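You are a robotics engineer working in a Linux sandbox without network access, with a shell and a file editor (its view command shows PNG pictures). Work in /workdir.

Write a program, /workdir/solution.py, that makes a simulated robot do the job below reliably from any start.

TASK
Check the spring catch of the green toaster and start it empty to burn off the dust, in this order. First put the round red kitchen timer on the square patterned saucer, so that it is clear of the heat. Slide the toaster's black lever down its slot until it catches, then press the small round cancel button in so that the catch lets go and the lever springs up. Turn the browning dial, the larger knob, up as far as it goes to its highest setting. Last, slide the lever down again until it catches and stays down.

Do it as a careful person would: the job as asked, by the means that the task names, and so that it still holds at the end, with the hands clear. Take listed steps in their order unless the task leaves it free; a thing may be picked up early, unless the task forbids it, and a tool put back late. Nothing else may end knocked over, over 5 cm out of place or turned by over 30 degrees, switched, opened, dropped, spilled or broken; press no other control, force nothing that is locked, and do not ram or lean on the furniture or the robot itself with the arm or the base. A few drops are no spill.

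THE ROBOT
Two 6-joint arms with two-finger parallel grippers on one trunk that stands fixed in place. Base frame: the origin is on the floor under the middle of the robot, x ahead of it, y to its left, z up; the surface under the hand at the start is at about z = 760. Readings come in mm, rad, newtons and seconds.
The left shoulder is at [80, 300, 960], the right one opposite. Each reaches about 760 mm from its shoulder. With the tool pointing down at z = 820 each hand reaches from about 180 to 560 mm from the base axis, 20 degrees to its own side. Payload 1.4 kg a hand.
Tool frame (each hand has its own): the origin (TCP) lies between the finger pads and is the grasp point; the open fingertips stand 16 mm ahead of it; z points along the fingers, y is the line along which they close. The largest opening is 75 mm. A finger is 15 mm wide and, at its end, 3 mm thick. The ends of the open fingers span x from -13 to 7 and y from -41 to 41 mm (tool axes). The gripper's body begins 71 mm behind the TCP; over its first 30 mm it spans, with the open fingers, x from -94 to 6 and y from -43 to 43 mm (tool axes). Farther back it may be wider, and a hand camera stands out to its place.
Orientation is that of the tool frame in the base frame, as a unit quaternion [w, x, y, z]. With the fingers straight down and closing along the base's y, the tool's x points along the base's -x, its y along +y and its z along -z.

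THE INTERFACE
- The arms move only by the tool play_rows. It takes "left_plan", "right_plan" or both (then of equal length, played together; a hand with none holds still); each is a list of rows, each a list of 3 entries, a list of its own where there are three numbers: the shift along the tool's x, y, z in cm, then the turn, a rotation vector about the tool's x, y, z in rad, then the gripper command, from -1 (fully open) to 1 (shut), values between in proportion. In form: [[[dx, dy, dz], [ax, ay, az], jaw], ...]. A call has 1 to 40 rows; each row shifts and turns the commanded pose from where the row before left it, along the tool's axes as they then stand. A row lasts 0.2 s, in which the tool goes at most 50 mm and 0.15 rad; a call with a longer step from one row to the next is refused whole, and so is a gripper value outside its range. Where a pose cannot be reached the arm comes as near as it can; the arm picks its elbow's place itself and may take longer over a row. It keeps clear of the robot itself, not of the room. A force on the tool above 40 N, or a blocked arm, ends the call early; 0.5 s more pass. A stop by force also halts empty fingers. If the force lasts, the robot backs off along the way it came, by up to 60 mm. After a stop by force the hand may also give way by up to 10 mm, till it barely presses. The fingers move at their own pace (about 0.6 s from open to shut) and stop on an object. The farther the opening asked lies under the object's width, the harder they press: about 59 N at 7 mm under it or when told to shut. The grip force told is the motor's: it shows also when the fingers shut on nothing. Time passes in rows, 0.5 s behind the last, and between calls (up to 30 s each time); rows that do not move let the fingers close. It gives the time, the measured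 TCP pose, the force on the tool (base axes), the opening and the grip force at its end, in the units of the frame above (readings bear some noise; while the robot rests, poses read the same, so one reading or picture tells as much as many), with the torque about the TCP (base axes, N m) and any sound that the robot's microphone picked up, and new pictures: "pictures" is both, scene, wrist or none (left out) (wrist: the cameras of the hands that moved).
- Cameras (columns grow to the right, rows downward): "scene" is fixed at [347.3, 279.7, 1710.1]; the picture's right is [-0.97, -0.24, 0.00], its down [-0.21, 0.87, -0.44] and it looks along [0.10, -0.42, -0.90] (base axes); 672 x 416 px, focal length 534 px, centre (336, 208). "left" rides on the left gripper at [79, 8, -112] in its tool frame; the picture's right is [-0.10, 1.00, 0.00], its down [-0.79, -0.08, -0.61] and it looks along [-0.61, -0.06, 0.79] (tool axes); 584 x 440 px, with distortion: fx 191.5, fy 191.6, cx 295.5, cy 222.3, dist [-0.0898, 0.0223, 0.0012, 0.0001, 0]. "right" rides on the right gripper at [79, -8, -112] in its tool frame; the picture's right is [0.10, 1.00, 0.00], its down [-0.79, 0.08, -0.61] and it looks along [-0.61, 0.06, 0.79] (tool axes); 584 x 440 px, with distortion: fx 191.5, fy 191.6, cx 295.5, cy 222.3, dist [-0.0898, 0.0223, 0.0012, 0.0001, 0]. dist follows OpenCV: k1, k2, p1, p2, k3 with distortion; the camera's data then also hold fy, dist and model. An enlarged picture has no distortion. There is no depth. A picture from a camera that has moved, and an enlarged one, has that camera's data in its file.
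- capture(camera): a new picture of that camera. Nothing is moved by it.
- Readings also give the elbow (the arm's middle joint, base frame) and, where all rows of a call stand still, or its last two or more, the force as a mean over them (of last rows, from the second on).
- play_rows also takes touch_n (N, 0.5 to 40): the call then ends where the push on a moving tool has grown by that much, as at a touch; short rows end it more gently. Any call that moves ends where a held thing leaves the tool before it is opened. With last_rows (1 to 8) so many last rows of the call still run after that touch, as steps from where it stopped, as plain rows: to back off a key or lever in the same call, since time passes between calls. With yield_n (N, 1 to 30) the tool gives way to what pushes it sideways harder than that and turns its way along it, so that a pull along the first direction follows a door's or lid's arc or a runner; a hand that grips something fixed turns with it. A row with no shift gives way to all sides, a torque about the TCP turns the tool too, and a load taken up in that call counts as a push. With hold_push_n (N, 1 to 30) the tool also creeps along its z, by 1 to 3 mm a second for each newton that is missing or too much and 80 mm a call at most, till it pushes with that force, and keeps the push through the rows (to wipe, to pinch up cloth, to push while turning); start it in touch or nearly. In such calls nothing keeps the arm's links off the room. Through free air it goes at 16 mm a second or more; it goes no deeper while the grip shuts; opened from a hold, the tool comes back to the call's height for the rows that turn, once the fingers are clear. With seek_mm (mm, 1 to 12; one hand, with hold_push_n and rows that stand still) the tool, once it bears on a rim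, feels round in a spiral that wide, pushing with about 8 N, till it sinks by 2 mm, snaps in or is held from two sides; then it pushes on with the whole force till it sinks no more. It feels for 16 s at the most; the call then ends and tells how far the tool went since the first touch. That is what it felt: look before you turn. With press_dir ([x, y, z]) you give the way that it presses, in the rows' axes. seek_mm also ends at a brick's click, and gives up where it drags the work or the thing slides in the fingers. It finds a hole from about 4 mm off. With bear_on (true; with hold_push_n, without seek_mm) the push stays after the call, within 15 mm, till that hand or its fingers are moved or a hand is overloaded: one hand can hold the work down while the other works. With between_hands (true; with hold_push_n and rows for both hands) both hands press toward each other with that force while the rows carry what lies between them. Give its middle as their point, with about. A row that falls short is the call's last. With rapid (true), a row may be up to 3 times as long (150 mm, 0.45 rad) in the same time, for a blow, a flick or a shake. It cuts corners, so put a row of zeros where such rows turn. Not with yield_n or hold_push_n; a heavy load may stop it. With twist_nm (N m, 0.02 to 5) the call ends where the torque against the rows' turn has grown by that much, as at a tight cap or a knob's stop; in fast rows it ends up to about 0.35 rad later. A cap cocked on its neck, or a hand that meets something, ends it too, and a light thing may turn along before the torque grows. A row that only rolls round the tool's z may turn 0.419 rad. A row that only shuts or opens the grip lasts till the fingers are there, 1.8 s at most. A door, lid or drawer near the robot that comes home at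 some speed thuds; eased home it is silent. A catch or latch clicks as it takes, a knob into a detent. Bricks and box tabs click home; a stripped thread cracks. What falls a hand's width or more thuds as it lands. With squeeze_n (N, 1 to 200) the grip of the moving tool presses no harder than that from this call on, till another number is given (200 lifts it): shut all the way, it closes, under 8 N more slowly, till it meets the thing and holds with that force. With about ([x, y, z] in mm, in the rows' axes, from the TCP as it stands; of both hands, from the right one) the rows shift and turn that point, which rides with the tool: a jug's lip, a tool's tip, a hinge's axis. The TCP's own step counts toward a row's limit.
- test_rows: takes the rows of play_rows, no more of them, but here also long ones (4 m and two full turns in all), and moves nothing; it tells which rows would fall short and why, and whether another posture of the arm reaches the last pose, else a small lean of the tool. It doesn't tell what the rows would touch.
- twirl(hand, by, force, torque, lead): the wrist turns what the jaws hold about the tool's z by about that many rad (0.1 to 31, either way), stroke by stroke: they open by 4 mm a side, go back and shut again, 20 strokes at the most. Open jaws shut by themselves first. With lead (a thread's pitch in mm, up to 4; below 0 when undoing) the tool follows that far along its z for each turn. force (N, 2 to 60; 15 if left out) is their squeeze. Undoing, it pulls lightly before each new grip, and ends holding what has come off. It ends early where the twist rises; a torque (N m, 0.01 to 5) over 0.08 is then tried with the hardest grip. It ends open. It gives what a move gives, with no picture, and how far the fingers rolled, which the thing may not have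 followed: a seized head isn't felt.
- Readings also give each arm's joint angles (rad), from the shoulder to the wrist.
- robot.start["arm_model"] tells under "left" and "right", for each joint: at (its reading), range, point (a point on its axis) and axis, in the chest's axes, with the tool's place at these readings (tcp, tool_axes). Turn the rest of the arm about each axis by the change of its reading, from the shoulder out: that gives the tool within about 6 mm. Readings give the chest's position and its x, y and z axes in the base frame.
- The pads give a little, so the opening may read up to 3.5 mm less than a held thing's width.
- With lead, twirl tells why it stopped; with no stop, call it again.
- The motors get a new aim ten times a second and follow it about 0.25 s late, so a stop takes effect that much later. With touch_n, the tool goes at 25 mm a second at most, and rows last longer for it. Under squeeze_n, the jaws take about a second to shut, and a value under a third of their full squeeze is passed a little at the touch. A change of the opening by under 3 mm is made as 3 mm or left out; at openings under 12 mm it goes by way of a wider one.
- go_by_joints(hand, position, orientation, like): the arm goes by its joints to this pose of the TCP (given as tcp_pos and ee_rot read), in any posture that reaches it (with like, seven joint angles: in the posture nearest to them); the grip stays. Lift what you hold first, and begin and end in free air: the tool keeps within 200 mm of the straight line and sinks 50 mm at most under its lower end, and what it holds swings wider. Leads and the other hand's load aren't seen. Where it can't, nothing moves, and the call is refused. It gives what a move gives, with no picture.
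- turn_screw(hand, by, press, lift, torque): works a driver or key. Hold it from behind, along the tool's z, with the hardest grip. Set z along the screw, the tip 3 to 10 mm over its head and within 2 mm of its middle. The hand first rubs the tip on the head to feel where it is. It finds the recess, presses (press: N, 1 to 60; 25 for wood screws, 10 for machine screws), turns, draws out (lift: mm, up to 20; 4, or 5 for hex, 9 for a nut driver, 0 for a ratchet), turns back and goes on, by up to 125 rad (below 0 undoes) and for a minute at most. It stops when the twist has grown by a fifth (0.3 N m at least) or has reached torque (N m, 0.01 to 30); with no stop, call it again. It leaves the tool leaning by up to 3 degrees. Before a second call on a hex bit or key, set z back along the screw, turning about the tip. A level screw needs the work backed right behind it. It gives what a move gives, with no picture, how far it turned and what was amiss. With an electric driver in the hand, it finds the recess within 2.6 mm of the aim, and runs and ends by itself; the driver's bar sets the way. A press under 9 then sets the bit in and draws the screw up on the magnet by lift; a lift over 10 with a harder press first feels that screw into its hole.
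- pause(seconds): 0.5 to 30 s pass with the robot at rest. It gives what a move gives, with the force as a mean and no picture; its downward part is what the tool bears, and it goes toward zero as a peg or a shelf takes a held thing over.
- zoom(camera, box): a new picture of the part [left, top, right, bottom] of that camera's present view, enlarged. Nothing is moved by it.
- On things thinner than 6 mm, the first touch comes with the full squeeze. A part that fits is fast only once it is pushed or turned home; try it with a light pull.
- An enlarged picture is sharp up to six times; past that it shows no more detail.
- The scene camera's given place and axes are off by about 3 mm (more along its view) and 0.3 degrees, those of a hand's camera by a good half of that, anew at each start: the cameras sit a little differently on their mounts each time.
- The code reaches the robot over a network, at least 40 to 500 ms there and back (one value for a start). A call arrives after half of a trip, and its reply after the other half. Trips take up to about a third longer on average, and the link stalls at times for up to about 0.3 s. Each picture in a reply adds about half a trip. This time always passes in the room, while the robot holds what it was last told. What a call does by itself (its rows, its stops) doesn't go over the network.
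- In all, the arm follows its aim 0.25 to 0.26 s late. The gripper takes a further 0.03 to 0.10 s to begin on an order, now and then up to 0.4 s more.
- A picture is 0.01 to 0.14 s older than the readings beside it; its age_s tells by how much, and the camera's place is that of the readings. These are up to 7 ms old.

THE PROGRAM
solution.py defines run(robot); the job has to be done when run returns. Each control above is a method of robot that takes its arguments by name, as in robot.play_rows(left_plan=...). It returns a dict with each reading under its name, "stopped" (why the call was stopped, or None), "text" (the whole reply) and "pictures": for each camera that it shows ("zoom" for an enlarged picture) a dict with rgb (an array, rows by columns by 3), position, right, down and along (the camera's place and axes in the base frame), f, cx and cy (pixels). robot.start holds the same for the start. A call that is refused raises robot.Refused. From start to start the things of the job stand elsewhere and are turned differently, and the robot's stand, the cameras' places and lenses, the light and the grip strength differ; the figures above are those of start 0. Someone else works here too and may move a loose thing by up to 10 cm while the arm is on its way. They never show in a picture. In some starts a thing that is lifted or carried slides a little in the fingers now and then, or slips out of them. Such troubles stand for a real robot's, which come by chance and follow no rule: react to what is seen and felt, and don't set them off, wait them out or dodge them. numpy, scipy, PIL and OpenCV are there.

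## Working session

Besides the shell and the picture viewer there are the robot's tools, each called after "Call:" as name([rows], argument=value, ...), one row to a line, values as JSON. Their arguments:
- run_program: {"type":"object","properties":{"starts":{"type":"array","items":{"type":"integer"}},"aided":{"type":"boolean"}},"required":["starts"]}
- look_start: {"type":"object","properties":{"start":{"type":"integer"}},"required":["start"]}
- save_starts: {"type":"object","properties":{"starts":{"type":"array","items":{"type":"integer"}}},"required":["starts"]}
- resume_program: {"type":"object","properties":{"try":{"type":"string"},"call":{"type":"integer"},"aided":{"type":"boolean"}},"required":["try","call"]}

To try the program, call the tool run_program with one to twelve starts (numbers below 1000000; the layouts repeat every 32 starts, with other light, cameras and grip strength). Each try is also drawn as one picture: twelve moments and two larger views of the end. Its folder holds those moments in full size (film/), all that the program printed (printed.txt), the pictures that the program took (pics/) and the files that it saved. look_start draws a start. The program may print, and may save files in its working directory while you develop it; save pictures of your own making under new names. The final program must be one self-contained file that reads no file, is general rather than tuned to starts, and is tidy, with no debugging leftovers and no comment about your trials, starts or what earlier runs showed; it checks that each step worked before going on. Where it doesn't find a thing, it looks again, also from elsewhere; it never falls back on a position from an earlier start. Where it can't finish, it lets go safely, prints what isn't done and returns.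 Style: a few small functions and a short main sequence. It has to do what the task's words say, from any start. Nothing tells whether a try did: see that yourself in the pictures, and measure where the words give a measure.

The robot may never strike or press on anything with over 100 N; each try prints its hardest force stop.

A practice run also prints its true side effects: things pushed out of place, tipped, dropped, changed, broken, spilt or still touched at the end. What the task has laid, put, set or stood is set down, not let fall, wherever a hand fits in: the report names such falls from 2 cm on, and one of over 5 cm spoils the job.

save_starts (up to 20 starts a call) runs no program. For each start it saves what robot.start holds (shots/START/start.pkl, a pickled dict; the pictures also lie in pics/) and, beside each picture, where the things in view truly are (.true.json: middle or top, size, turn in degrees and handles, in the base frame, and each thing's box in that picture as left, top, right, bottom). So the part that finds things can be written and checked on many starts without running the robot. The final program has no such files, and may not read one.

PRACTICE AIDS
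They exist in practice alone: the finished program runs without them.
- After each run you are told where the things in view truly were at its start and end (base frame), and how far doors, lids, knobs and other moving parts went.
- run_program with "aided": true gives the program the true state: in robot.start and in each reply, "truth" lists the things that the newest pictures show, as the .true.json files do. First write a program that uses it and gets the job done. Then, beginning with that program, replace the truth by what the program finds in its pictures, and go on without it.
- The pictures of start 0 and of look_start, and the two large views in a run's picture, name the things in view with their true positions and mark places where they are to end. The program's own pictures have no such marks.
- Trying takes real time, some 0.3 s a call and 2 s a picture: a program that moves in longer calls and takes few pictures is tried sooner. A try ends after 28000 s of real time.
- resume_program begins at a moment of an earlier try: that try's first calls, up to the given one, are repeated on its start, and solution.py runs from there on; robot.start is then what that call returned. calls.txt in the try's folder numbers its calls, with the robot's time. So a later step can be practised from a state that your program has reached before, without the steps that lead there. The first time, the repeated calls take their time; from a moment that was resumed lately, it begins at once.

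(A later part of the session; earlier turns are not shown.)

```bash
cd /workdir; cat > dev/mont.py <<'E'
import pickle,sys,numpy as np
from PIL import Image, ImageDraw
def mont(ims,cols,path,labels=None):
    w=max(i.shape[1] for i in ims);h=max(i.shape[0] for i in ims)
    rows=(len(ims)+cols-1)//cols
    M=Image.new('RGB',(w*cols,h*rows))
    d=ImageDraw.Draw(M)
    for k,i in enumerate(ims):
        M.paste(Image.fromarray(i),((k%cols)*w,(k//cols)*h))
        if labels: d.text(((k%cols)*w+3,(k//cols)*h+3),str(labels[k]),fill=(255,0,255))
    M.save(path)
if __name__=='__main__':
    for b in range(4):
        S=list(range(b*8,b*8+8))
        mont([pickle.load(open(f'shots/{s}/start.pkl','rb'))['pictures']['scene']['rgb'] for s in S],3,f'dev/m{b}.png',S)
E
python3 dev/mont.py
```

```text
(no output)
```

View /workdir/dev/m0.png

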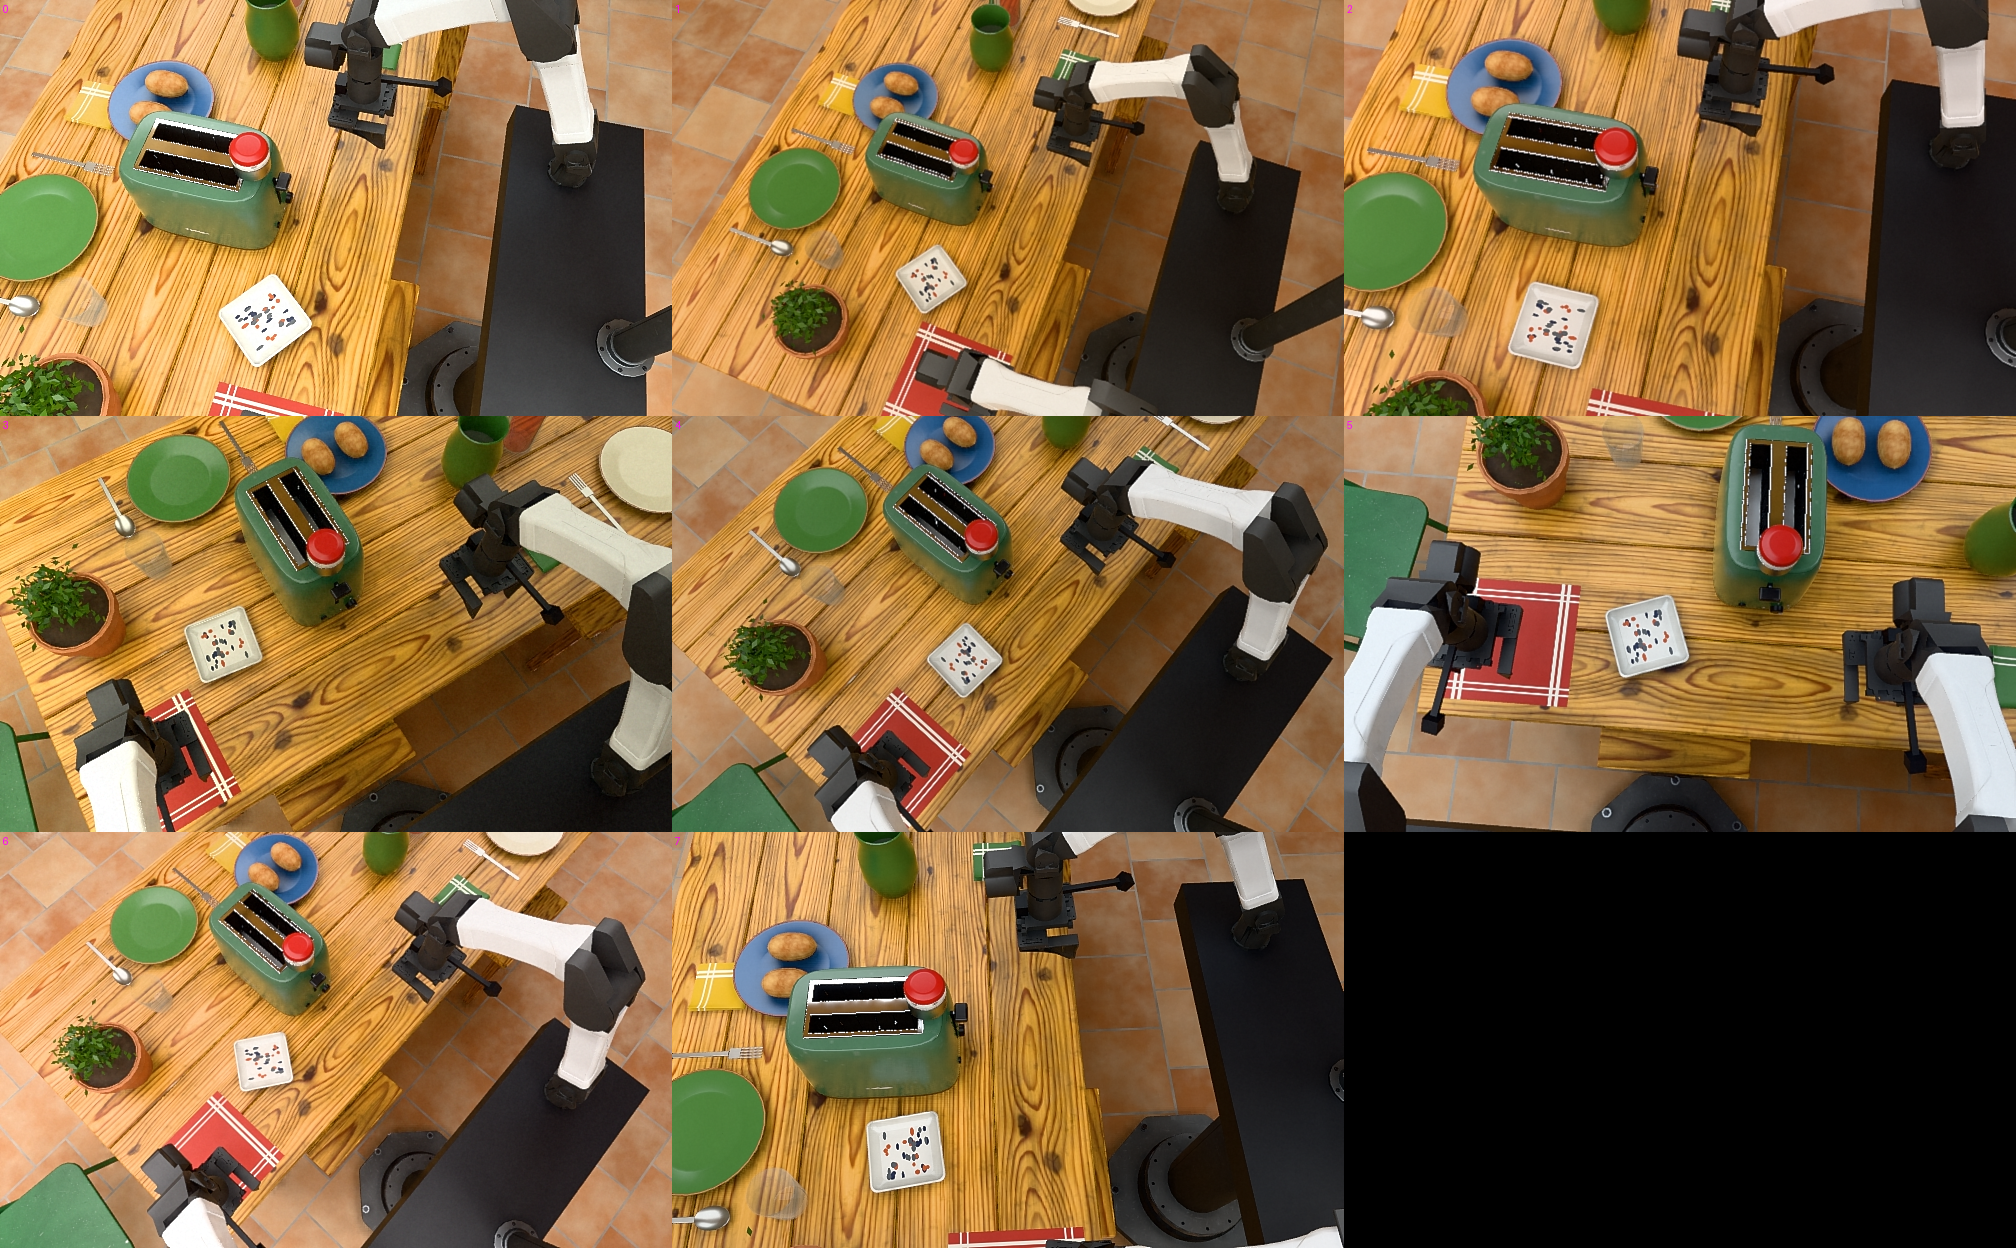

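View /workdir/dev/m1.png

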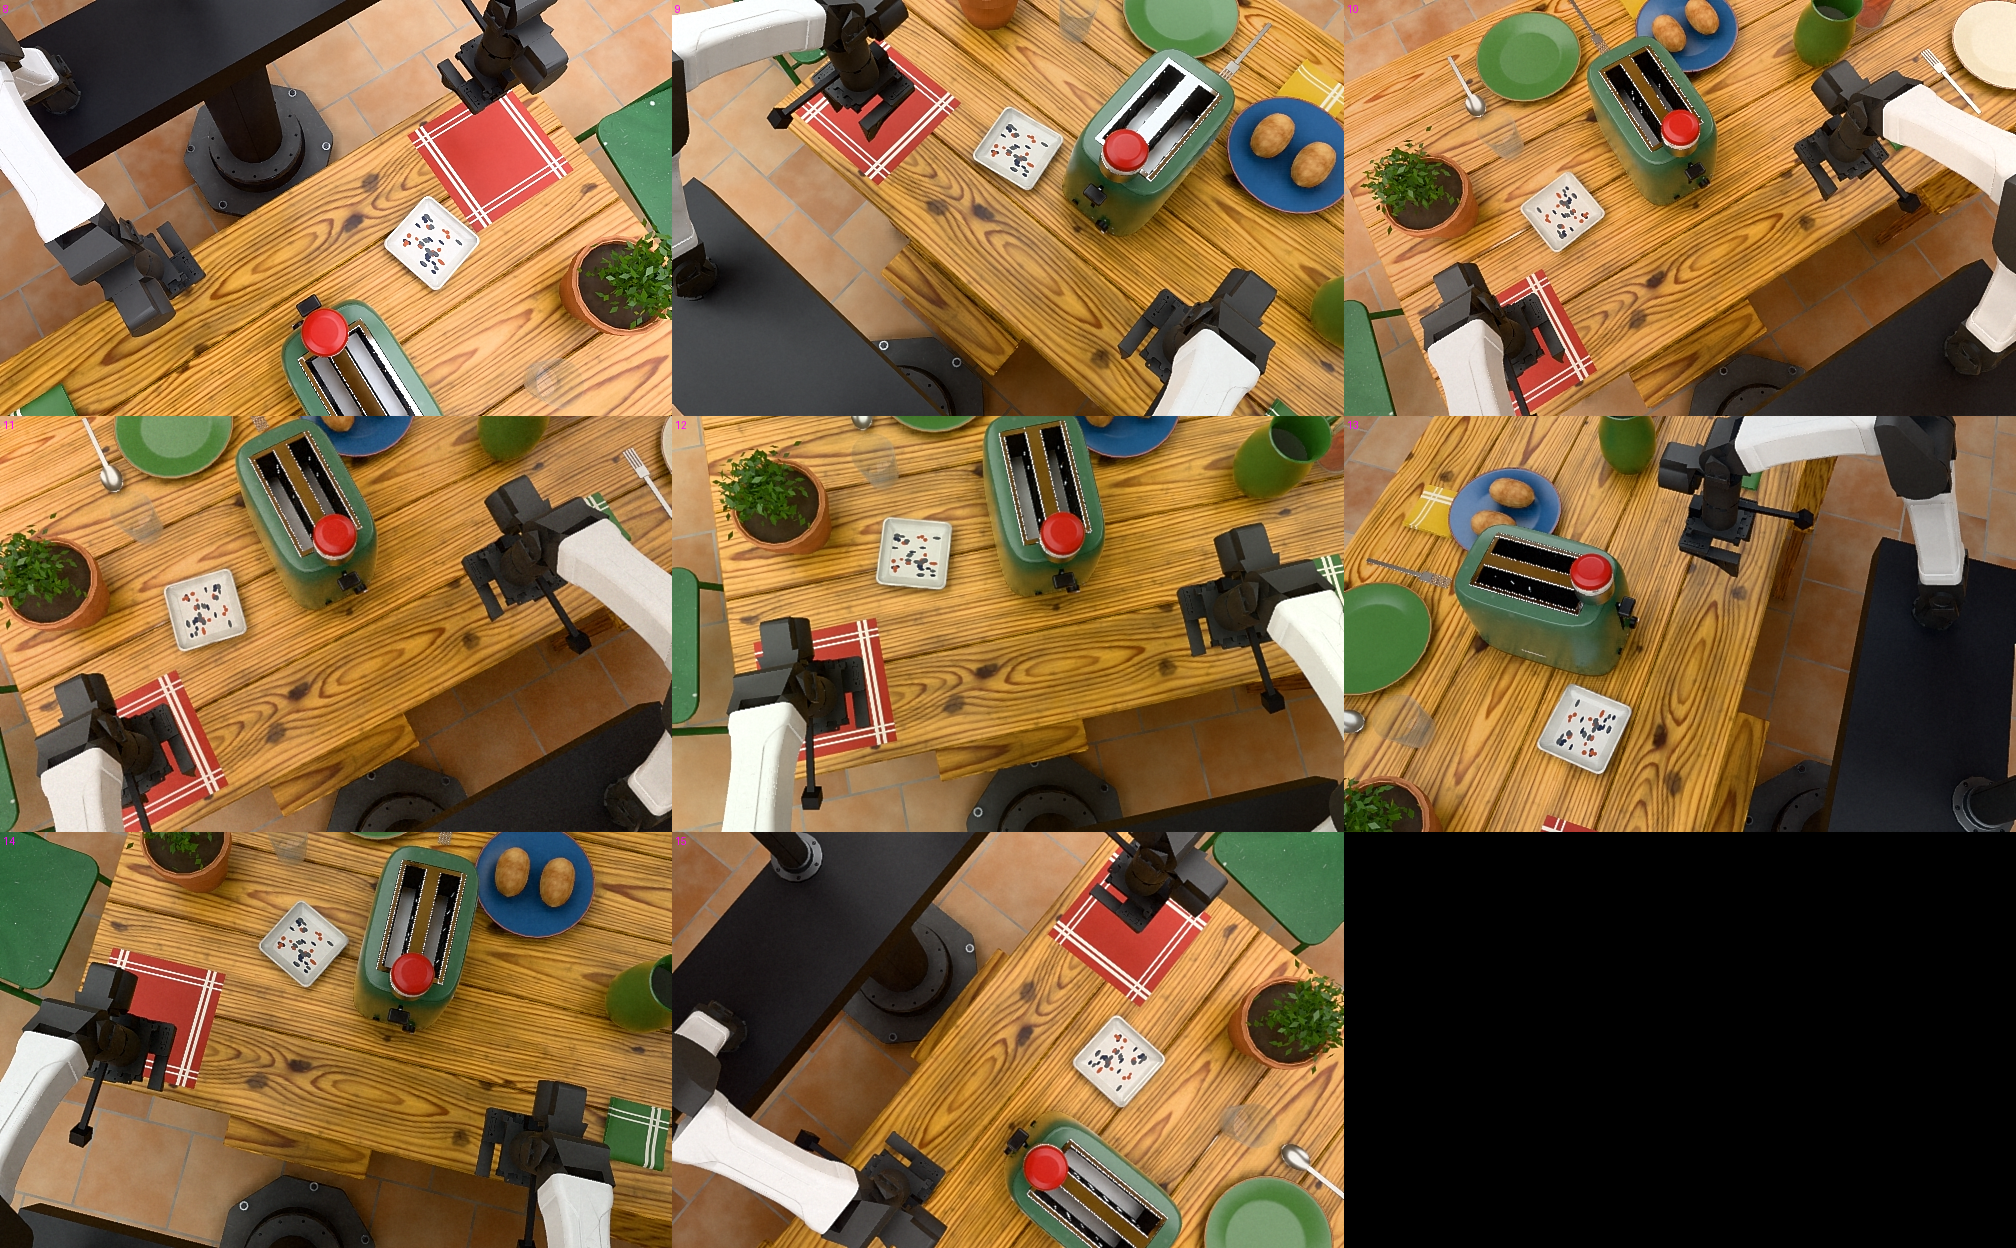

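```bash
cd /workdir; cat > solution.py <<'E'
import numpy as np, pickle
from scipy.spatial.transform import Rotation as Rot
def quat(R):
    q=Rot.from_matrix(R).as_quat(); return [float(q[3]),float(q[0]),float(q[1]),float(q[2])]
def mat(q): return Rot.from_quat([q[1],q[2],q[3],q[0]]).as_matrix()
def aim(yaw,pitch,roll=0):
    down=np.diag([-1.,1,-1])
    return Rot.from_euler('z',yaw,degrees=True).as_matrix()@Rot.from_euler('y',pitch-90,degrees=True).as_matrix()@down@Rot.from_euler('z',roll,degrees=True).as_matrix()
def box(p,c,r):
    d=np.array(c)-p['position']; z=d@p['along']; u=p['cx']+p['f']*(d@p['right'])/z; v=p['cy']+p['f']*(d@p['down'])/z; s=p['f']*r/z
    return [int(u-s),int(v-s),int(u+s),int(v+s)]
def run(robot):
    log=[]
    def L(r):
        log.append(r); print(r['text']); print('---'); return r
    s=robot.start
    p=s['pictures']['scene']
    L(robot.zoom(camera='scene',box=box(p,[593,-130,980],70)))
    L(robot.zoom(camera='scene',box=box(p,[550,-130,850],90)))
    L(robot.play_rows(right_plan=[[[0,0,0],[0,0,0],-1]]*2,pictures='none'))
    L(robot.play_rows(right_plan=[[[0,0,-2],[0,0,0],-1]]*2,pictures='none'))
    L(robot.play_rows(right_plan=[[[0,0,0],[0,0,0],-1]]*2,pictures='none'))
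    L(robot.go_by_joints(hand='right',position=[440,-130,860],orientation=quat(aim(0,70))))
    L(robot.capture(camera='right'))
    L(robot.zoom(camera='right',box=[150,150,450,440]))
    L(robot.go_by_joints(hand='right',position=[460,-200,830],orientation=quat(aim(0,50))))
    L(robot.capture(camera='right'))
    L(robot.capture(camera='scene'))
    L(robot.capture(camera='left'))
    L(robot.go_by_joints(hand='left',position=[500,0,1000],orientation=quat(aim(-40,30))))
    L(robot.capture(camera='left'))
    L(robot.capture(camera='scene'))
    pickle.dump(log,open('log.pkl','wb'))
E
```

```text
(no output)
```

Call:
run_program(starts=[0], aided=true)

```text
start 0: the program ran to its end; ended at 7 s after 15 calls; force stops 0; side effects: none; picture: runs/003_start0/film.png
truly, at the start (base frame, mm): kitchen timer middle [593.0, -130.0, 967.0], turned 91.0 degrees; square patterned saucer middle [533.0, 71.0, 768.0], turned -129.0 degrees; toaster lever middle [661.0, -130.0, 886.0], slid to -0.0 (shut 0.0, open 76.0); toaster cancel button middle [555.0, -100.0, 798.0], slid to -0.0 (shut 0.0, open 2.0); toaster browning dial middle [552.0, -160.0, 798.0], turned to 100.0 degrees (shut 0.0, open 250.0); red napkin middle [470.0, 300.0, 760.0], its own corners [[580.0, 190.0, 760.0], [580.0, 410.0, 760.0], [360.0, 410.0, 760.0], [360.0, 190.0, 760.0]], 100% lying open; dial middle [592.0, -131.0, 997.0], turned to 0.0 degrees (shut 0.0, open 355.0); green napkin middle [471.0, -601.0, 762.0], its own corners [[524.0, -655.0, 760.0], [525.0, -654.0, 761.0], [524.0, -653.0, 761.0], [521.0, -655.0, 762.0]], 26% lying open; toaster middle [692.0, -130.0, 855.0], turned -90.0 degrees; pot of thyme middle [770.0, 290.0, 896.0], turned 77.0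 degrees; water jug middle [708.0, -573.0, 840.0], turned -70.0 degrees
truly, at the end (base frame, mm): kitchen timer middle [593.0, -130.0, 967.0], turned 91.0 degrees; square patterned saucer middle [533.0, 71.0, 768.0], turned -129.0 degrees; toaster lever middle [661.0, -130.0, 886.0], slid to -0.0 (shut 0.0, open 76.0); toaster cancel button middle [555.0, -100.0, 798.0], slid to -0.0 (shut 0.0, open 2.0); toaster browning dial middle [552.0, -160.0, 798.0], turned to 100.0 degrees (shut 0.0, open 250.0); dial middle [592.0, -131.0, 997.0], turned to 0.0 degrees (shut 0.0, open 355.0); toaster middle [692.0, -130.0, 855.0], turned -90.0 degrees; red napkin middle [470.0, 300.0, 760.0], its own corners [[580.0, 190.0, 760.0], [580.0, 410.0, 760.0], [360.0, 410.0, 760.0], [360.0, 190.0, 760.0]], 100% lying open; green napkin middle [471.0, -601.0, 762.0], its own corners [[524.0, -655.0, 760.0], [525.0, -654.0, 761.0], [524.0, -653.0, 761.0], [521.0, -655.0, 762.0]], 26% lying open; tumbler middle [840.0, 130.0, 806.0], turned -38.0 degrees; pot of thyme middle [770.0, 290.0, 896.0], turned 77.0 degrees; water jug middle [708.0, -573.0, 840.0], turned -70.0 degrees; bread roll middle [890.0, -285.0, 788.0]
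truly, parts that move: toaster lever slides from 0 (shut) to 76 (open) mm: -0 at the start, -0 to -0 on the way, -0 at the end; toaster cancel button slides from 0 (shut) to 2 (open) mm: -0 at the start, -0 to -0 on the way, -0 at the end; toaster browning dial turns from 0 (shut) to 250 (open) degrees: 100 at the start, 100 to 100 on the way, 100 at the end; dial turns from 0 (shut) to 355 (open) degrees: 0 at the start, 0 to 0 on the way, 0 at the end
0.0, 1.522, 1.183, 1.576, -0.005]
right_elbow: [193.8, -301.0, 1198.0]
right joints allow a turn about the tool's z of: [2.094, -2.094]
chest position: [0.1, 0.1, 960.0]
chest axes: [[1.0, 0.0, 0.0], [0.0, 1.0, 0.0], [0.0, 0.0, 1.0]]
---
clock: 4.1
left_tcp_pos: [398.1, 298.5, 886.4]
left_ee_rot: [0.003, 0.005, 1.0, 0.0]
left_contact_force: [1.2, -0.6, -0.5]
left_ft_torque: [-0.02, 0.01, -0.03]
left_finger_gap: 75.0
left_grasp_force: 0.1
left_joint angles: [0.005, 0.466, 0.0, 1.623, 1.049, 1.571, -0.005]
left_elbow: [197.9, 299.0, 1195.9]
right_tcp_pos: [441.5, -126.9, 865.4]
right_ee_rot: [0.18, -0.003, 0.984, 0.005]
right_contact_force: [-0.7, 0.3, 1.7]
right_ft_torque: [-0.01, 0.03, 0.14]
right_finger_gap: 75.0
right_grasp_force: 0.0
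right_joint angles: [0.44, 0.478, 0.0, 1.688, 0.641, 1.712, 0.41]
right_elbow: [188.2, -240.0, 1194.0]
chest position: [0.1, 0.1, 960.0]
chest axes: [[1.0, 0.0, 0.0], [0.0, 1.0, 0.0], [0.0, 0.0, 1.0]]
---
taken
---
1.41 times; it has an f, cx and cy of its own
---
clock: 5.3
left_tcp_pos: [398.1, 298.1, 886.4]
left_ee_rot: [0.003, 0.006, 1.0, 0.0]
left_contact_force: [-0.4, -0.5, 0.3]
left_ft_torque: [0.01, 0.01, 0.02]
left_finger_gap: 75.0
left_grasp_force: 0.1
left_joint angles: [0.005, 0.466, 0.0, 1.623, 1.049, 1.571, -0.005]
left_elbow: [197.9, 299.0, 1195.9]
right_tcp_pos: [461.5, -197.8, 828.0]
right_ee_rot: [0.339, -0.002, 0.941, 0.003]
right_contact_force: [4.2, 2.5, -0.3]
right_ft_torque: [0.1, 0.03, -0.06]
right_finger_gap: 75.0
right_grasp_force: 0.1
right_joint angles: [0.298, 0.344, 0.0, 2.187, -0.061, 1.754, 0.232]
right_elbow: [163.9, -267.9, 1209.0]
chest position: [0.1, 0.1, 960.0]
chest axes: [[1.0, 0.0, 0.0], [0.0, 1.0, 0.0], [0.0, 0.0, 1.0]]
---
taken
---
taken
---
taken
---
clock: 6.7
left_tcp_pos: [501.5, -3.0, 998.0]
left_ee_rot: [0.469, 0.294, 0.814, -0.173]
left_contact_force: [-0.2, -0.1, -0.8]
left_ft_torque: [-0.13, -0.05, -0.04]
left_finger_gap: 75.0
left_grasp_force: 0.0
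left_joint angles: [0.572, 0.323, 0.0, 1.703, 0.072, 1.461, -0.056]
left_elbow: [147.1, 244.2, 1210.1]
right_tcp_pos: [460.8, -198.1, 827.4]
right_ee_rot: [0.338, -0.002, 0.941, 0.003]
right_contact_force: [4.8, 3.3, -1.1]
right_ft_torque: [0.03, 0.03, -0.03]
right_finger_gap: 75.0
right_grasp_force: 0.1
right_joint angles: [0.298, 0.344, 0.0, 2.19, -0.059, 1.754, 0.232]
right_elbow: [163.9, -267.9, 1209.0]
chest position: [0.1, 0.1, 960.0]
chest axes: [[1.0, 0.0, 0.0], [0.0, 1.0, 0.0], [0.0, 0.0, 1.0]]
---
taken
---
taken
---
```

```bash
cd /workdir; ls runs/003_start0 runs/003_start0/pics runs/003_start0/film; cat runs/003_start0/calls.txt; grep -E "right_tcp|right_ee|clock|times|allow" runs/003_start0/printed.txt; head -5 runs/003_start0/printed.txt
```

```text
runs/003_start0:
calls.txt
film
film.png
log.pkl
pics
printed.txt
solution.py

runs/003_start0/film:
00_0s.png
01_0s.png
02_5s.png
03_5s.png
04_5s.png
05_5s.png
06_5s.png
07_7s.png
08_7s.png
09_7s.png
10_7s.png
11_7s.png

runs/003_start0/pics:
000_left.json
000_left.png
000_right.json
000_right.png
000_scene.json
000_scene.png
001_zoom.json
001_zoom.png
002_zoom.json
002_zoom.png
007_right.json
007_right.png
008_zoom.json
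008_zoom.png
011_right.json
011_right.png
012_scene.json
012_scene.png
013_left.json
013_left.png
015_left.json
015_left.png
016_scene.json
016_scene.png
1 0.0 s zoom
2 0.1 s zoom
3 1.1 s play_rows
4 2.1 s play_rows
5 3.0 s play_rows
6 4.1 s go_by_joints
7 4.1 s capture
8 4.2 s zoom
9 5.3 s go_by_joints
10 5.3 s capture
11 5.4 s capture
12 5.5 s capture
13 6.7 s go_by_joints
14 6.7 s capture
15 6.8 s capture
4.78 times; it has an f, cx and cy of its own
4.16 times; it has an f, cx and cy of its own
clock: 1.1
right_tcp_pos: [398.4, -302.9, 885.2]
right_ee_rot: [0.004, 0.0, 1.0, -0.003]
right joints allow a turn about the tool's z of: [2.094, -2.094]
clock: 2.1
right_tcp_pos: [396.8, -302.4, 918.8]
right_ee_rot: [-0.005, -0.001, 1.0, -0.003]
right joints allow a turn about the tool's z of: [2.094, -2.094]
clock: 3.0
right_tcp_pos: [397.0, -302.5, 918.9]
right_ee_rot: [-0.005, -0.001, 1.0, -0.003]
right joints allow a turn about the tool's z of: [2.094, -2.094]
clock: 4.1
right_tcp_pos: [441.5, -126.9, 865.4]
right_ee_rot: [0.18, -0.003, 0.984, 0.005]
1.41 times; it has an f, cx and cy of its own
clock: 5.3
right_tcp_pos: [461.5, -197.8, 828.0]
right_ee_rot: [0.339, -0.002, 0.941, 0.003]
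clock: 6.7
right_tcp_pos: [460.8, -198.1, 827.4]
right_ee_rot: [0.338, -0.002, 0.941, 0.003]
4.78 times; it has an f, cx and cy of its own
---
4.16 times; it has an f, cx and cy of its own
---
clock: 1.1
```

View /workdir/runs/003_start0/film.png

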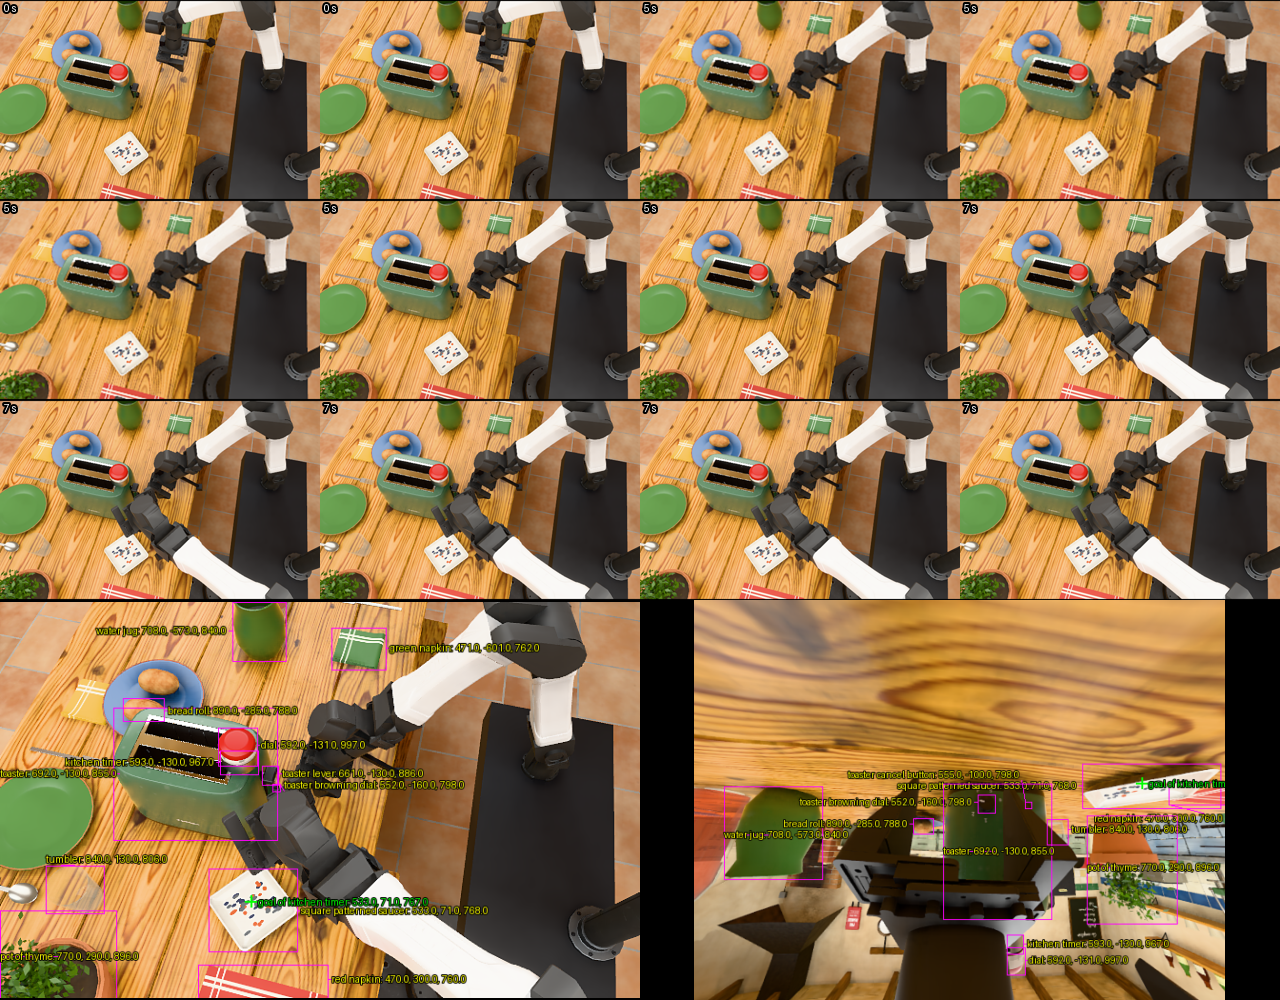

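```bash
cd /workdir; python3 -c "
import sys; sys.path.insert(0,'dev')
from mont import mont
import numpy as np
from PIL import Image
L=lambda n:np.array(Image.open('runs/003_start0/pics/'+n+'.png').convert('RGB'))
mont([L('001_zoom'),L('002_zoom'),L('008_zoom'),L('007_right')[::-1,::-1].copy(),L('011_right')[::-1,::-1].copy(),L('015_left')[::-1,::-1].copy()],3,'dev/a.png')
"; cat runs/003_start0/pics/008_zoom.json runs/003_start0/pics/007_right.json; python3 -c "
from PIL import Image
for n in ['001','008']: print(Image.open('/workdir/runs/003_start0/pics/'+n+'_zoom.png').size)"
```

```text
{"position": [327.8, -136.5, 942.5], "right": [-0.1003, 0.9947, -0.0241], "down": [0.5199, 0.0731, 0.8511], "along": [0.8484, 0.0729, -0.5244], "f": 269.2, "cx": 285.2, "cy": 108.7, "age_s": 0.106}{"position": [327.8, -136.6, 942.5], "right": [-0.0998, 0.9947, -0.0243], "down": [0.5197, 0.073, 0.8512], "along": [0.8485, 0.0724, -0.5242], "f": 191.5, "cx": 295.5, "cy": 222.3, "fy": 191.6, "dist": [-0.0898, 0.0223, 0.0012, 0.0001, 0], "model": "radial", "age_s": 0.102}(672, 416)
(584, 443)
```

View /workdir/dev/a.png

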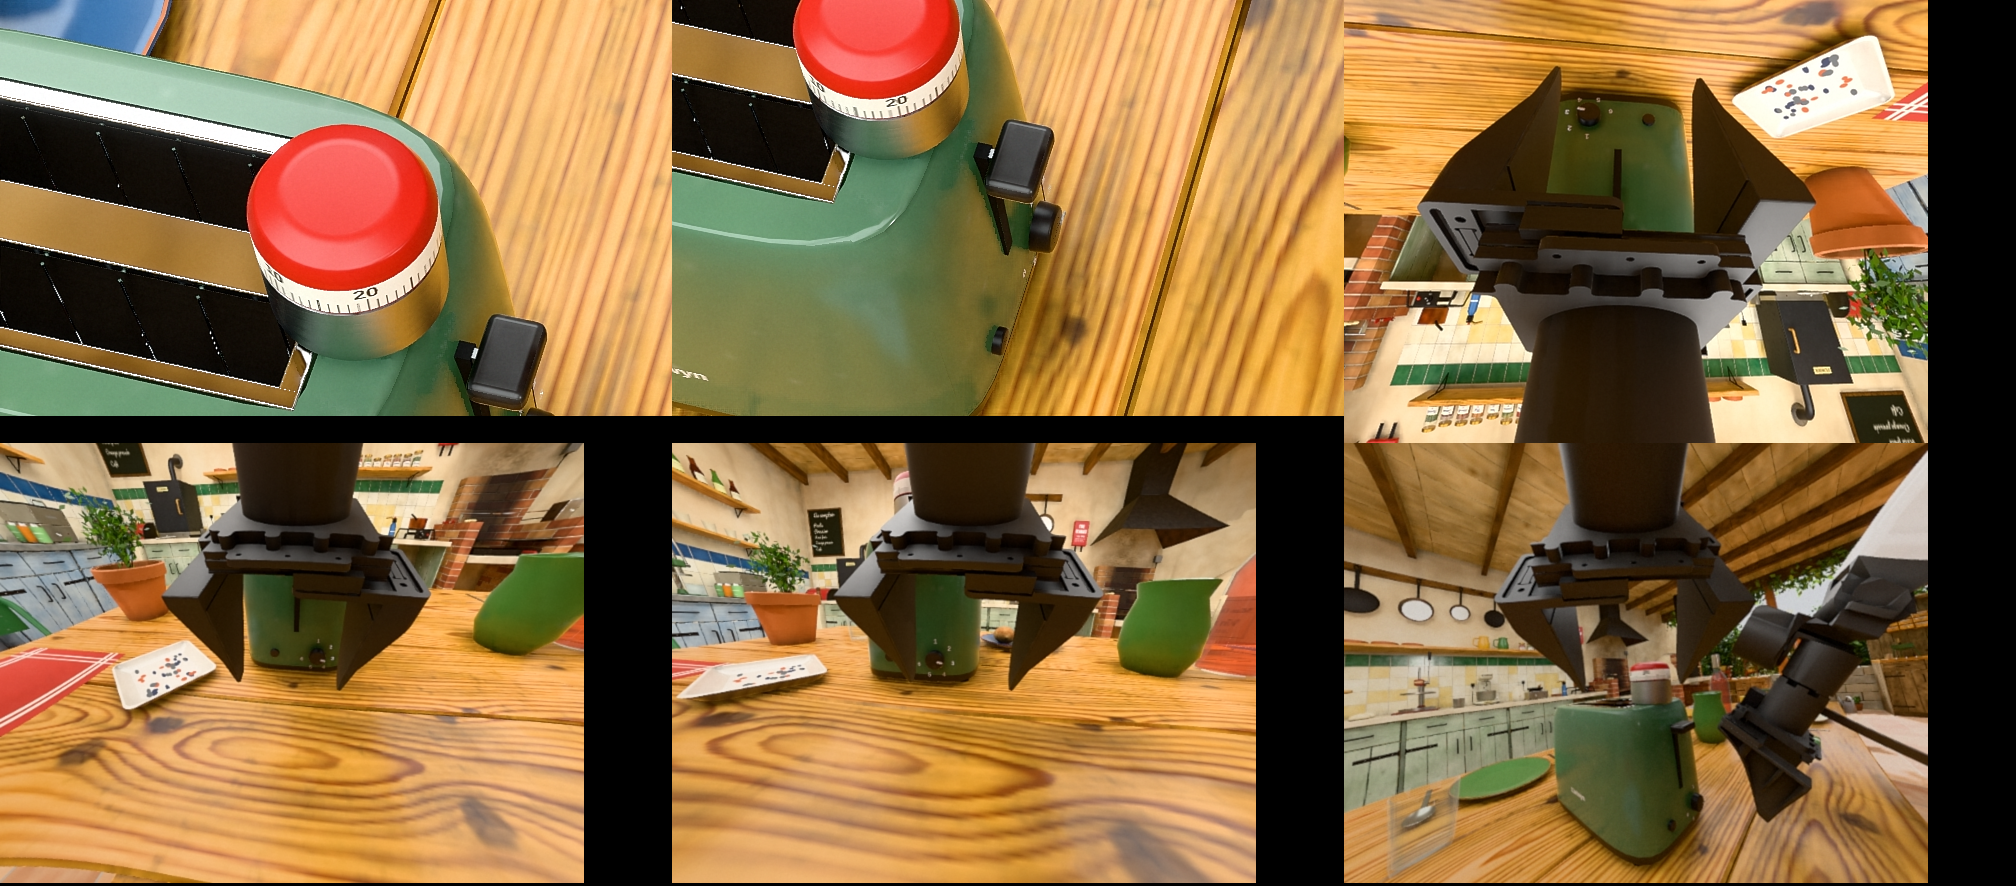

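```bash
cd /workdir; cat > dev/head.py <<'E'
import numpy as np, pickle
from scipy.spatial.transform import Rotation as Rot
np.set_printoptions(precision=1,suppress=True,linewidth=200)
def quat(R):
    q=Rot.from_matrix(R).as_quat(); return [float(q[3]),float(q[0]),float(q[1]),float(q[2])]
def mat(q): return Rot.from_quat([q[1],q[2],q[3],q[0]]).as_matrix()
def aim(yaw,pitch,roll=0):
    down=np.diag([-1.,1,-1])
    return Rot.from_euler('z',yaw,degrees=True).as_matrix()@Rot.from_euler('y',pitch-90,degrees=True).as_matrix()@down@Rot.from_euler('z',roll,degrees=True).as_matrix()
def box(p,c,r):
    d=np.array(c)-p['position']; z=d@p['along']; u=p['cx']+p['f']*(d@p['right'])/z; v=p['cy']+p['f']*(d@p['down'])/z; s=p['f']*r/z
    return [int(u-s),int(v-s),int(u+s),int(v+s)]
E
cat dev/head.py > solution.py; cat >> solution.py <<'E'
def run(robot):
    log=[]
    def L(r,h='right',tag=''):
        log.append(r)
        if h+'_tcp_pos' in r: print(len(log),tag,r['clock'],r[h+'_tcp_pos'],r[h+'_ee_rot'],r[h+'_contact_force'],r[h+'_finger_gap'],r['stopped'])
        else: print(len(log),tag,list(r.keys()))
        return r
    s=robot.start
    p=s['pictures']['scene']
    L(robot.go_by_joints(hand='right',position=[440,-130,900],orientation=quat(aim(0,90))),tag='gbj')
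    for i in range(8): L(robot.play_rows(right_plan=[[[0,0,-0.2],[0,0,0],-1]],pictures='none'),tag='up2')
    for i in range(8): L(robot.play_rows(right_plan=[[[0,0,0.2],[0,0,0],-1]],pictures='none'),tag='dn2')
    for i in range(6): L(robot.play_rows(right_plan=[[[0,0.2,0],[0,0,0],-1]],pictures='none'),tag='y2')
    for i in range(6): L(robot.play_rows(right_plan=[[[0,-0.2,0],[0,0,0],-1]],pictures='none'),tag='y-2')
    for i in range(2): L(robot.play_rows(right_plan=[[[0,0,-0.5],[0,0,0],-1]]*8,pictures='none'),tag='up40')
    for i in range(2): L(robot.play_rows(right_plan=[[[0,0,0.5],[0,0,0],-1]]*8,pictures='none'),tag='dn40')
    print(robot.test_rows(right_plan=[[[-40,0,0],[0,0,0],-1]]))
    r=L(robot.go_by_joints(hand='right',position=[450,0,1100],orientation=quat(aim(30,0,90))),tag='gbj')
    r=L(robot.play_rows(right_plan=[[[0,0,0],[0,0,0],1]],pictures='both'),tag='shut')
    print(r['text'])
    L(robot.zoom(camera='scene',box=box(p,[410,-20,1100],100)))
    L(robot.zoom(camera='scene',box=box(p,[450,0,1100],40)))
    L(robot.zoom(camera='right',box=[245,160,345,260]))
    r=L(robot.go_by_joints(hand='right',position=[450,0,1100],orientation=quat(aim(30,0,0))),tag='gbj')
    L(robot.zoom(camera='scene',box=box(p,[410,-20,1100],100)))
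    r=L(robot.go_by_joints(hand='right',position=[500,-130,812],orientation=quat(aim(0,38,0))),tag='gbj')
    r=L(robot.play_rows(right_plan=[[[0,0,0],[0,0,0],-1]],pictures='both'),tag='open')
    L(robot.zoom(camera='right',box=[215,160,375,300]))
    L(robot.zoom(camera='scene',box=box(p,[500,-130,850],120)))
    pickle.dump(log,open('log.pkl','wb'))
E
```

```text
(no output)
```

Call:
run_program(starts=[0], aided=true)

```text
start 0: the program ran to its end; ended at 38 s after 45 calls; force stops 0; side effects: none; picture: runs/004_start0/film.png
truly, at the start (base frame, mm): kitchen timer middle [593.0, -130.0, 967.0], turned 91.0 degrees; square patterned saucer middle [533.0, 71.0, 768.0], turned -129.0 degrees; toaster lever middle [661.0, -130.0, 886.0], slid to -0.0 (shut 0.0, open 76.0); toaster cancel button middle [555.0, -100.0, 798.0], slid to -0.0 (shut 0.0, open 2.0); toaster browning dial middle [552.0, -160.0, 798.0], turned to 100.0 degrees (shut 0.0, open 250.0); red napkin middle [470.0, 300.0, 760.0], its own corners [[580.0, 190.0, 760.0], [580.0, 410.0, 760.0], [360.0, 410.0, 760.0], [360.0, 190.0, 760.0]], 100% lying open; dial middle [592.0, -131.0, 997.0], turned to 0.0 degrees (shut 0.0, open 355.0); green napkin middle [471.0, -601.0, 762.0], its own corners [[524.0, -655.0, 760.0], [525.0, -654.0, 761.0], [524.0, -653.0, 761.0], [521.0, -655.0, 762.0]], 26% lying open; toaster middle [692.0, -130.0, 855.0], turned -90.0 degrees; pot of thyme middle [770.0, 290.0, 896.0], turned 77.0 degrees; water jug middle [708.0, -573.0, 840.0], turned -70.0 degrees
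truly, at the end (base frame, mm): kitchen timer middle [593.0, -130.0, 967.0], turned 91.0 degrees; square patterned saucer middle [533.0, 71.0, 768.0], turned -129.0 degrees; toaster lever middle [661.0, -130.0, 886.0], slid to -0.0 (shut 0.0, open 76.0); toaster cancel button middle [555.0, -100.0, 798.0], slid to -0.0 (shut 0.0, open 2.0); toaster browning dial middle [552.0, -160.0, 798.0], turned to 100.0 degrees (shut 0.0, open 250.0); red napkin middle [470.0, 300.0, 760.0], its own corners [[580.0, 190.0, 760.0], [580.0, 410.0, 760.0], [360.0, 410.0, 760.0], [360.0, 190.0, 760.0]], 100% lying open; toaster middle [692.0, -130.0, 855.0], turned -90.0 degrees; dial middle [592.0, -131.0, 997.0], turned to 0.0 degrees (shut 0.0, open 355.0); pot of thyme middle [770.0, 290.0, 896.0], turned 77.0 degrees; bread roll middle [890.0, -285.0, 788.0]; tumbler middle [840.0, 130.0, 806.0], turned -38.0 degrees; earthenware plate middle [890.0, -330.0, 770.0], turned 149.0 degrees
truly, parts that move: toaster lever slides from 0 (shut) to 76 (open) mm: -0 at the start, -0 to -0 on the way, -0 at the end; toaster cancel button slides from 0 (shut) to 2 (open) mm: -0 at the start, -0 to -0 on the way, -0 at the end; toaster browning dial turns from 0 (shut) to 250 (open) degrees: 100 at the start, 100 to 100 on the way, 100 at the end; dial turns from 0 (shut) to 355 (open) degrees: 0 at the start, 0 to 0 on the way, 0 at the end
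760.0]], 'top_z': 760.0, 'own_corners': [[580.0, 190.0, 760.0], [580.0, 410.0, 760.0], [360.0, 410.0, 760.0], [360.0, 190.0, 760.0]], 'lies_open': 1.0}, {'name': 'dial', 'centre': [592.0, -131.0, 997.0], 'moves': 'turns', 'axis': [0.04, 0.0, -1.0], 'pivot': [593.0, -130.0, 989.0], 'now': 0.0, 'shut_open': [0.0, 355.0]}, {'name': 'toaster', 'centre': [692.0, -130.0, 855.0], 'size': [170.0, 270.0, 190.0], 'yaw': -90.0, 'tilt': 0, 'foot_top_z': [760.0, 950.0]}, {'name': 'pot of thyme', 'centre': [770.0, 290.0, 896.0], 'size': [153.0, 149.0, 272.0], 'yaw': 77.0, 'tilt': 0, 'foot_top_z': [760.0, 1031.0]}], 'pictures': {}}
34 gbj 31.9 [454.1, -0.2, 1097.3] [0.355, 0.355, 0.615, 0.608] [6.0, 1.6, -2.1] 75.0 None
35 shut 33.5 [452.1, 0.2, 1097.1] [0.354, 0.354, 0.615, 0.609] [2.9, 1.9, -0.7] 0.0 None
clock: 33.5
left_tcp_pos: [398.2, 298.3, 886.4]
left_ee_rot: [0.003, 0.005, 1.0, 0.0]
left_contact_force: [-1.0, 0.0, -0.4]
left_mean force: [-0.12, -0.05, 0.03]
left_ft_torque: [-0.01, -0.02, 0.0]
left_finger_gap: 75.0
left_grasp_force: 0.2
left_joint angles: [0.005, 0.466, 0.0, 1.623, 1.049, 1.571, -0.005]
left_elbow: [197.9, 299.0, 1195.9]
right_tcp_pos: [452.1, 0.2, 1097.1]
right_ee_rot: [0.354, 0.354, 0.615, 0.609]
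right_contact_force: [2.9, 1.9, -0.7]
right_mean force: [3.95, 1.73, -0.26]
right_ft_torque: [-0.07, 0.03, 0.01]
right_finger_gap: 0.0
right_grasp_force: 41.2
right_joint angles: [0.586, 0.042, 0.0, 2.288, -0.752, 1.637, 1.566]
right_elbow: [86.1, -283.0, 1224.2]
right joints allow a turn about the tool's z of: [0.349, -3.491]
chest position: [0.1, 0.1, 960.0]
chest axes: [[1.0, 0.0, 0.0], [0.0, 1.0, 0.0], [0.0, 0.0, 1.0]]
36  ['stopped', 'text', '2.67 times; it has an f, cx and cy of its own', 'truth', 'pictures']
37  ['stopped', 'text', '6.60 times; it has an f, cx and cy of its own', 'truth', 'pictures']
38  ['stopped', 'text', '4.37 times; it has an f, cx and cy of its own', 'truth', 'pictures']
39 gbj 35.1 [451.2, -0.6, 1091.5] [0.677, -0.184, 0.689, 0.182] [-2.4, -2.1, -3.4] 0.0 None
40  ['stopped', 'text', '2.67 times; it has an f, cx and cy of its own', 'truth', 'pictures']
41 gbj 36.3 [497.0, -130.7, 808.5] [0.434, -0.005, 0.901, -0.001] [-2.0, -0.6, 0.9] 0.0 None
42 open 37.5 [496.8, -130.6, 808.5] [0.434, -0.003, 0.901, -0.002] [-1.3, -0.9, -0.7] 74.5 None
43  ['stopped', 'text', '3.08 times; it has an f, cx and cy of its own', 'truth', 'pictures']
44  ['stopped', 'text', '3.13 times; it has an f, cx and cy of its own', 'truth', 'pictures']
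```

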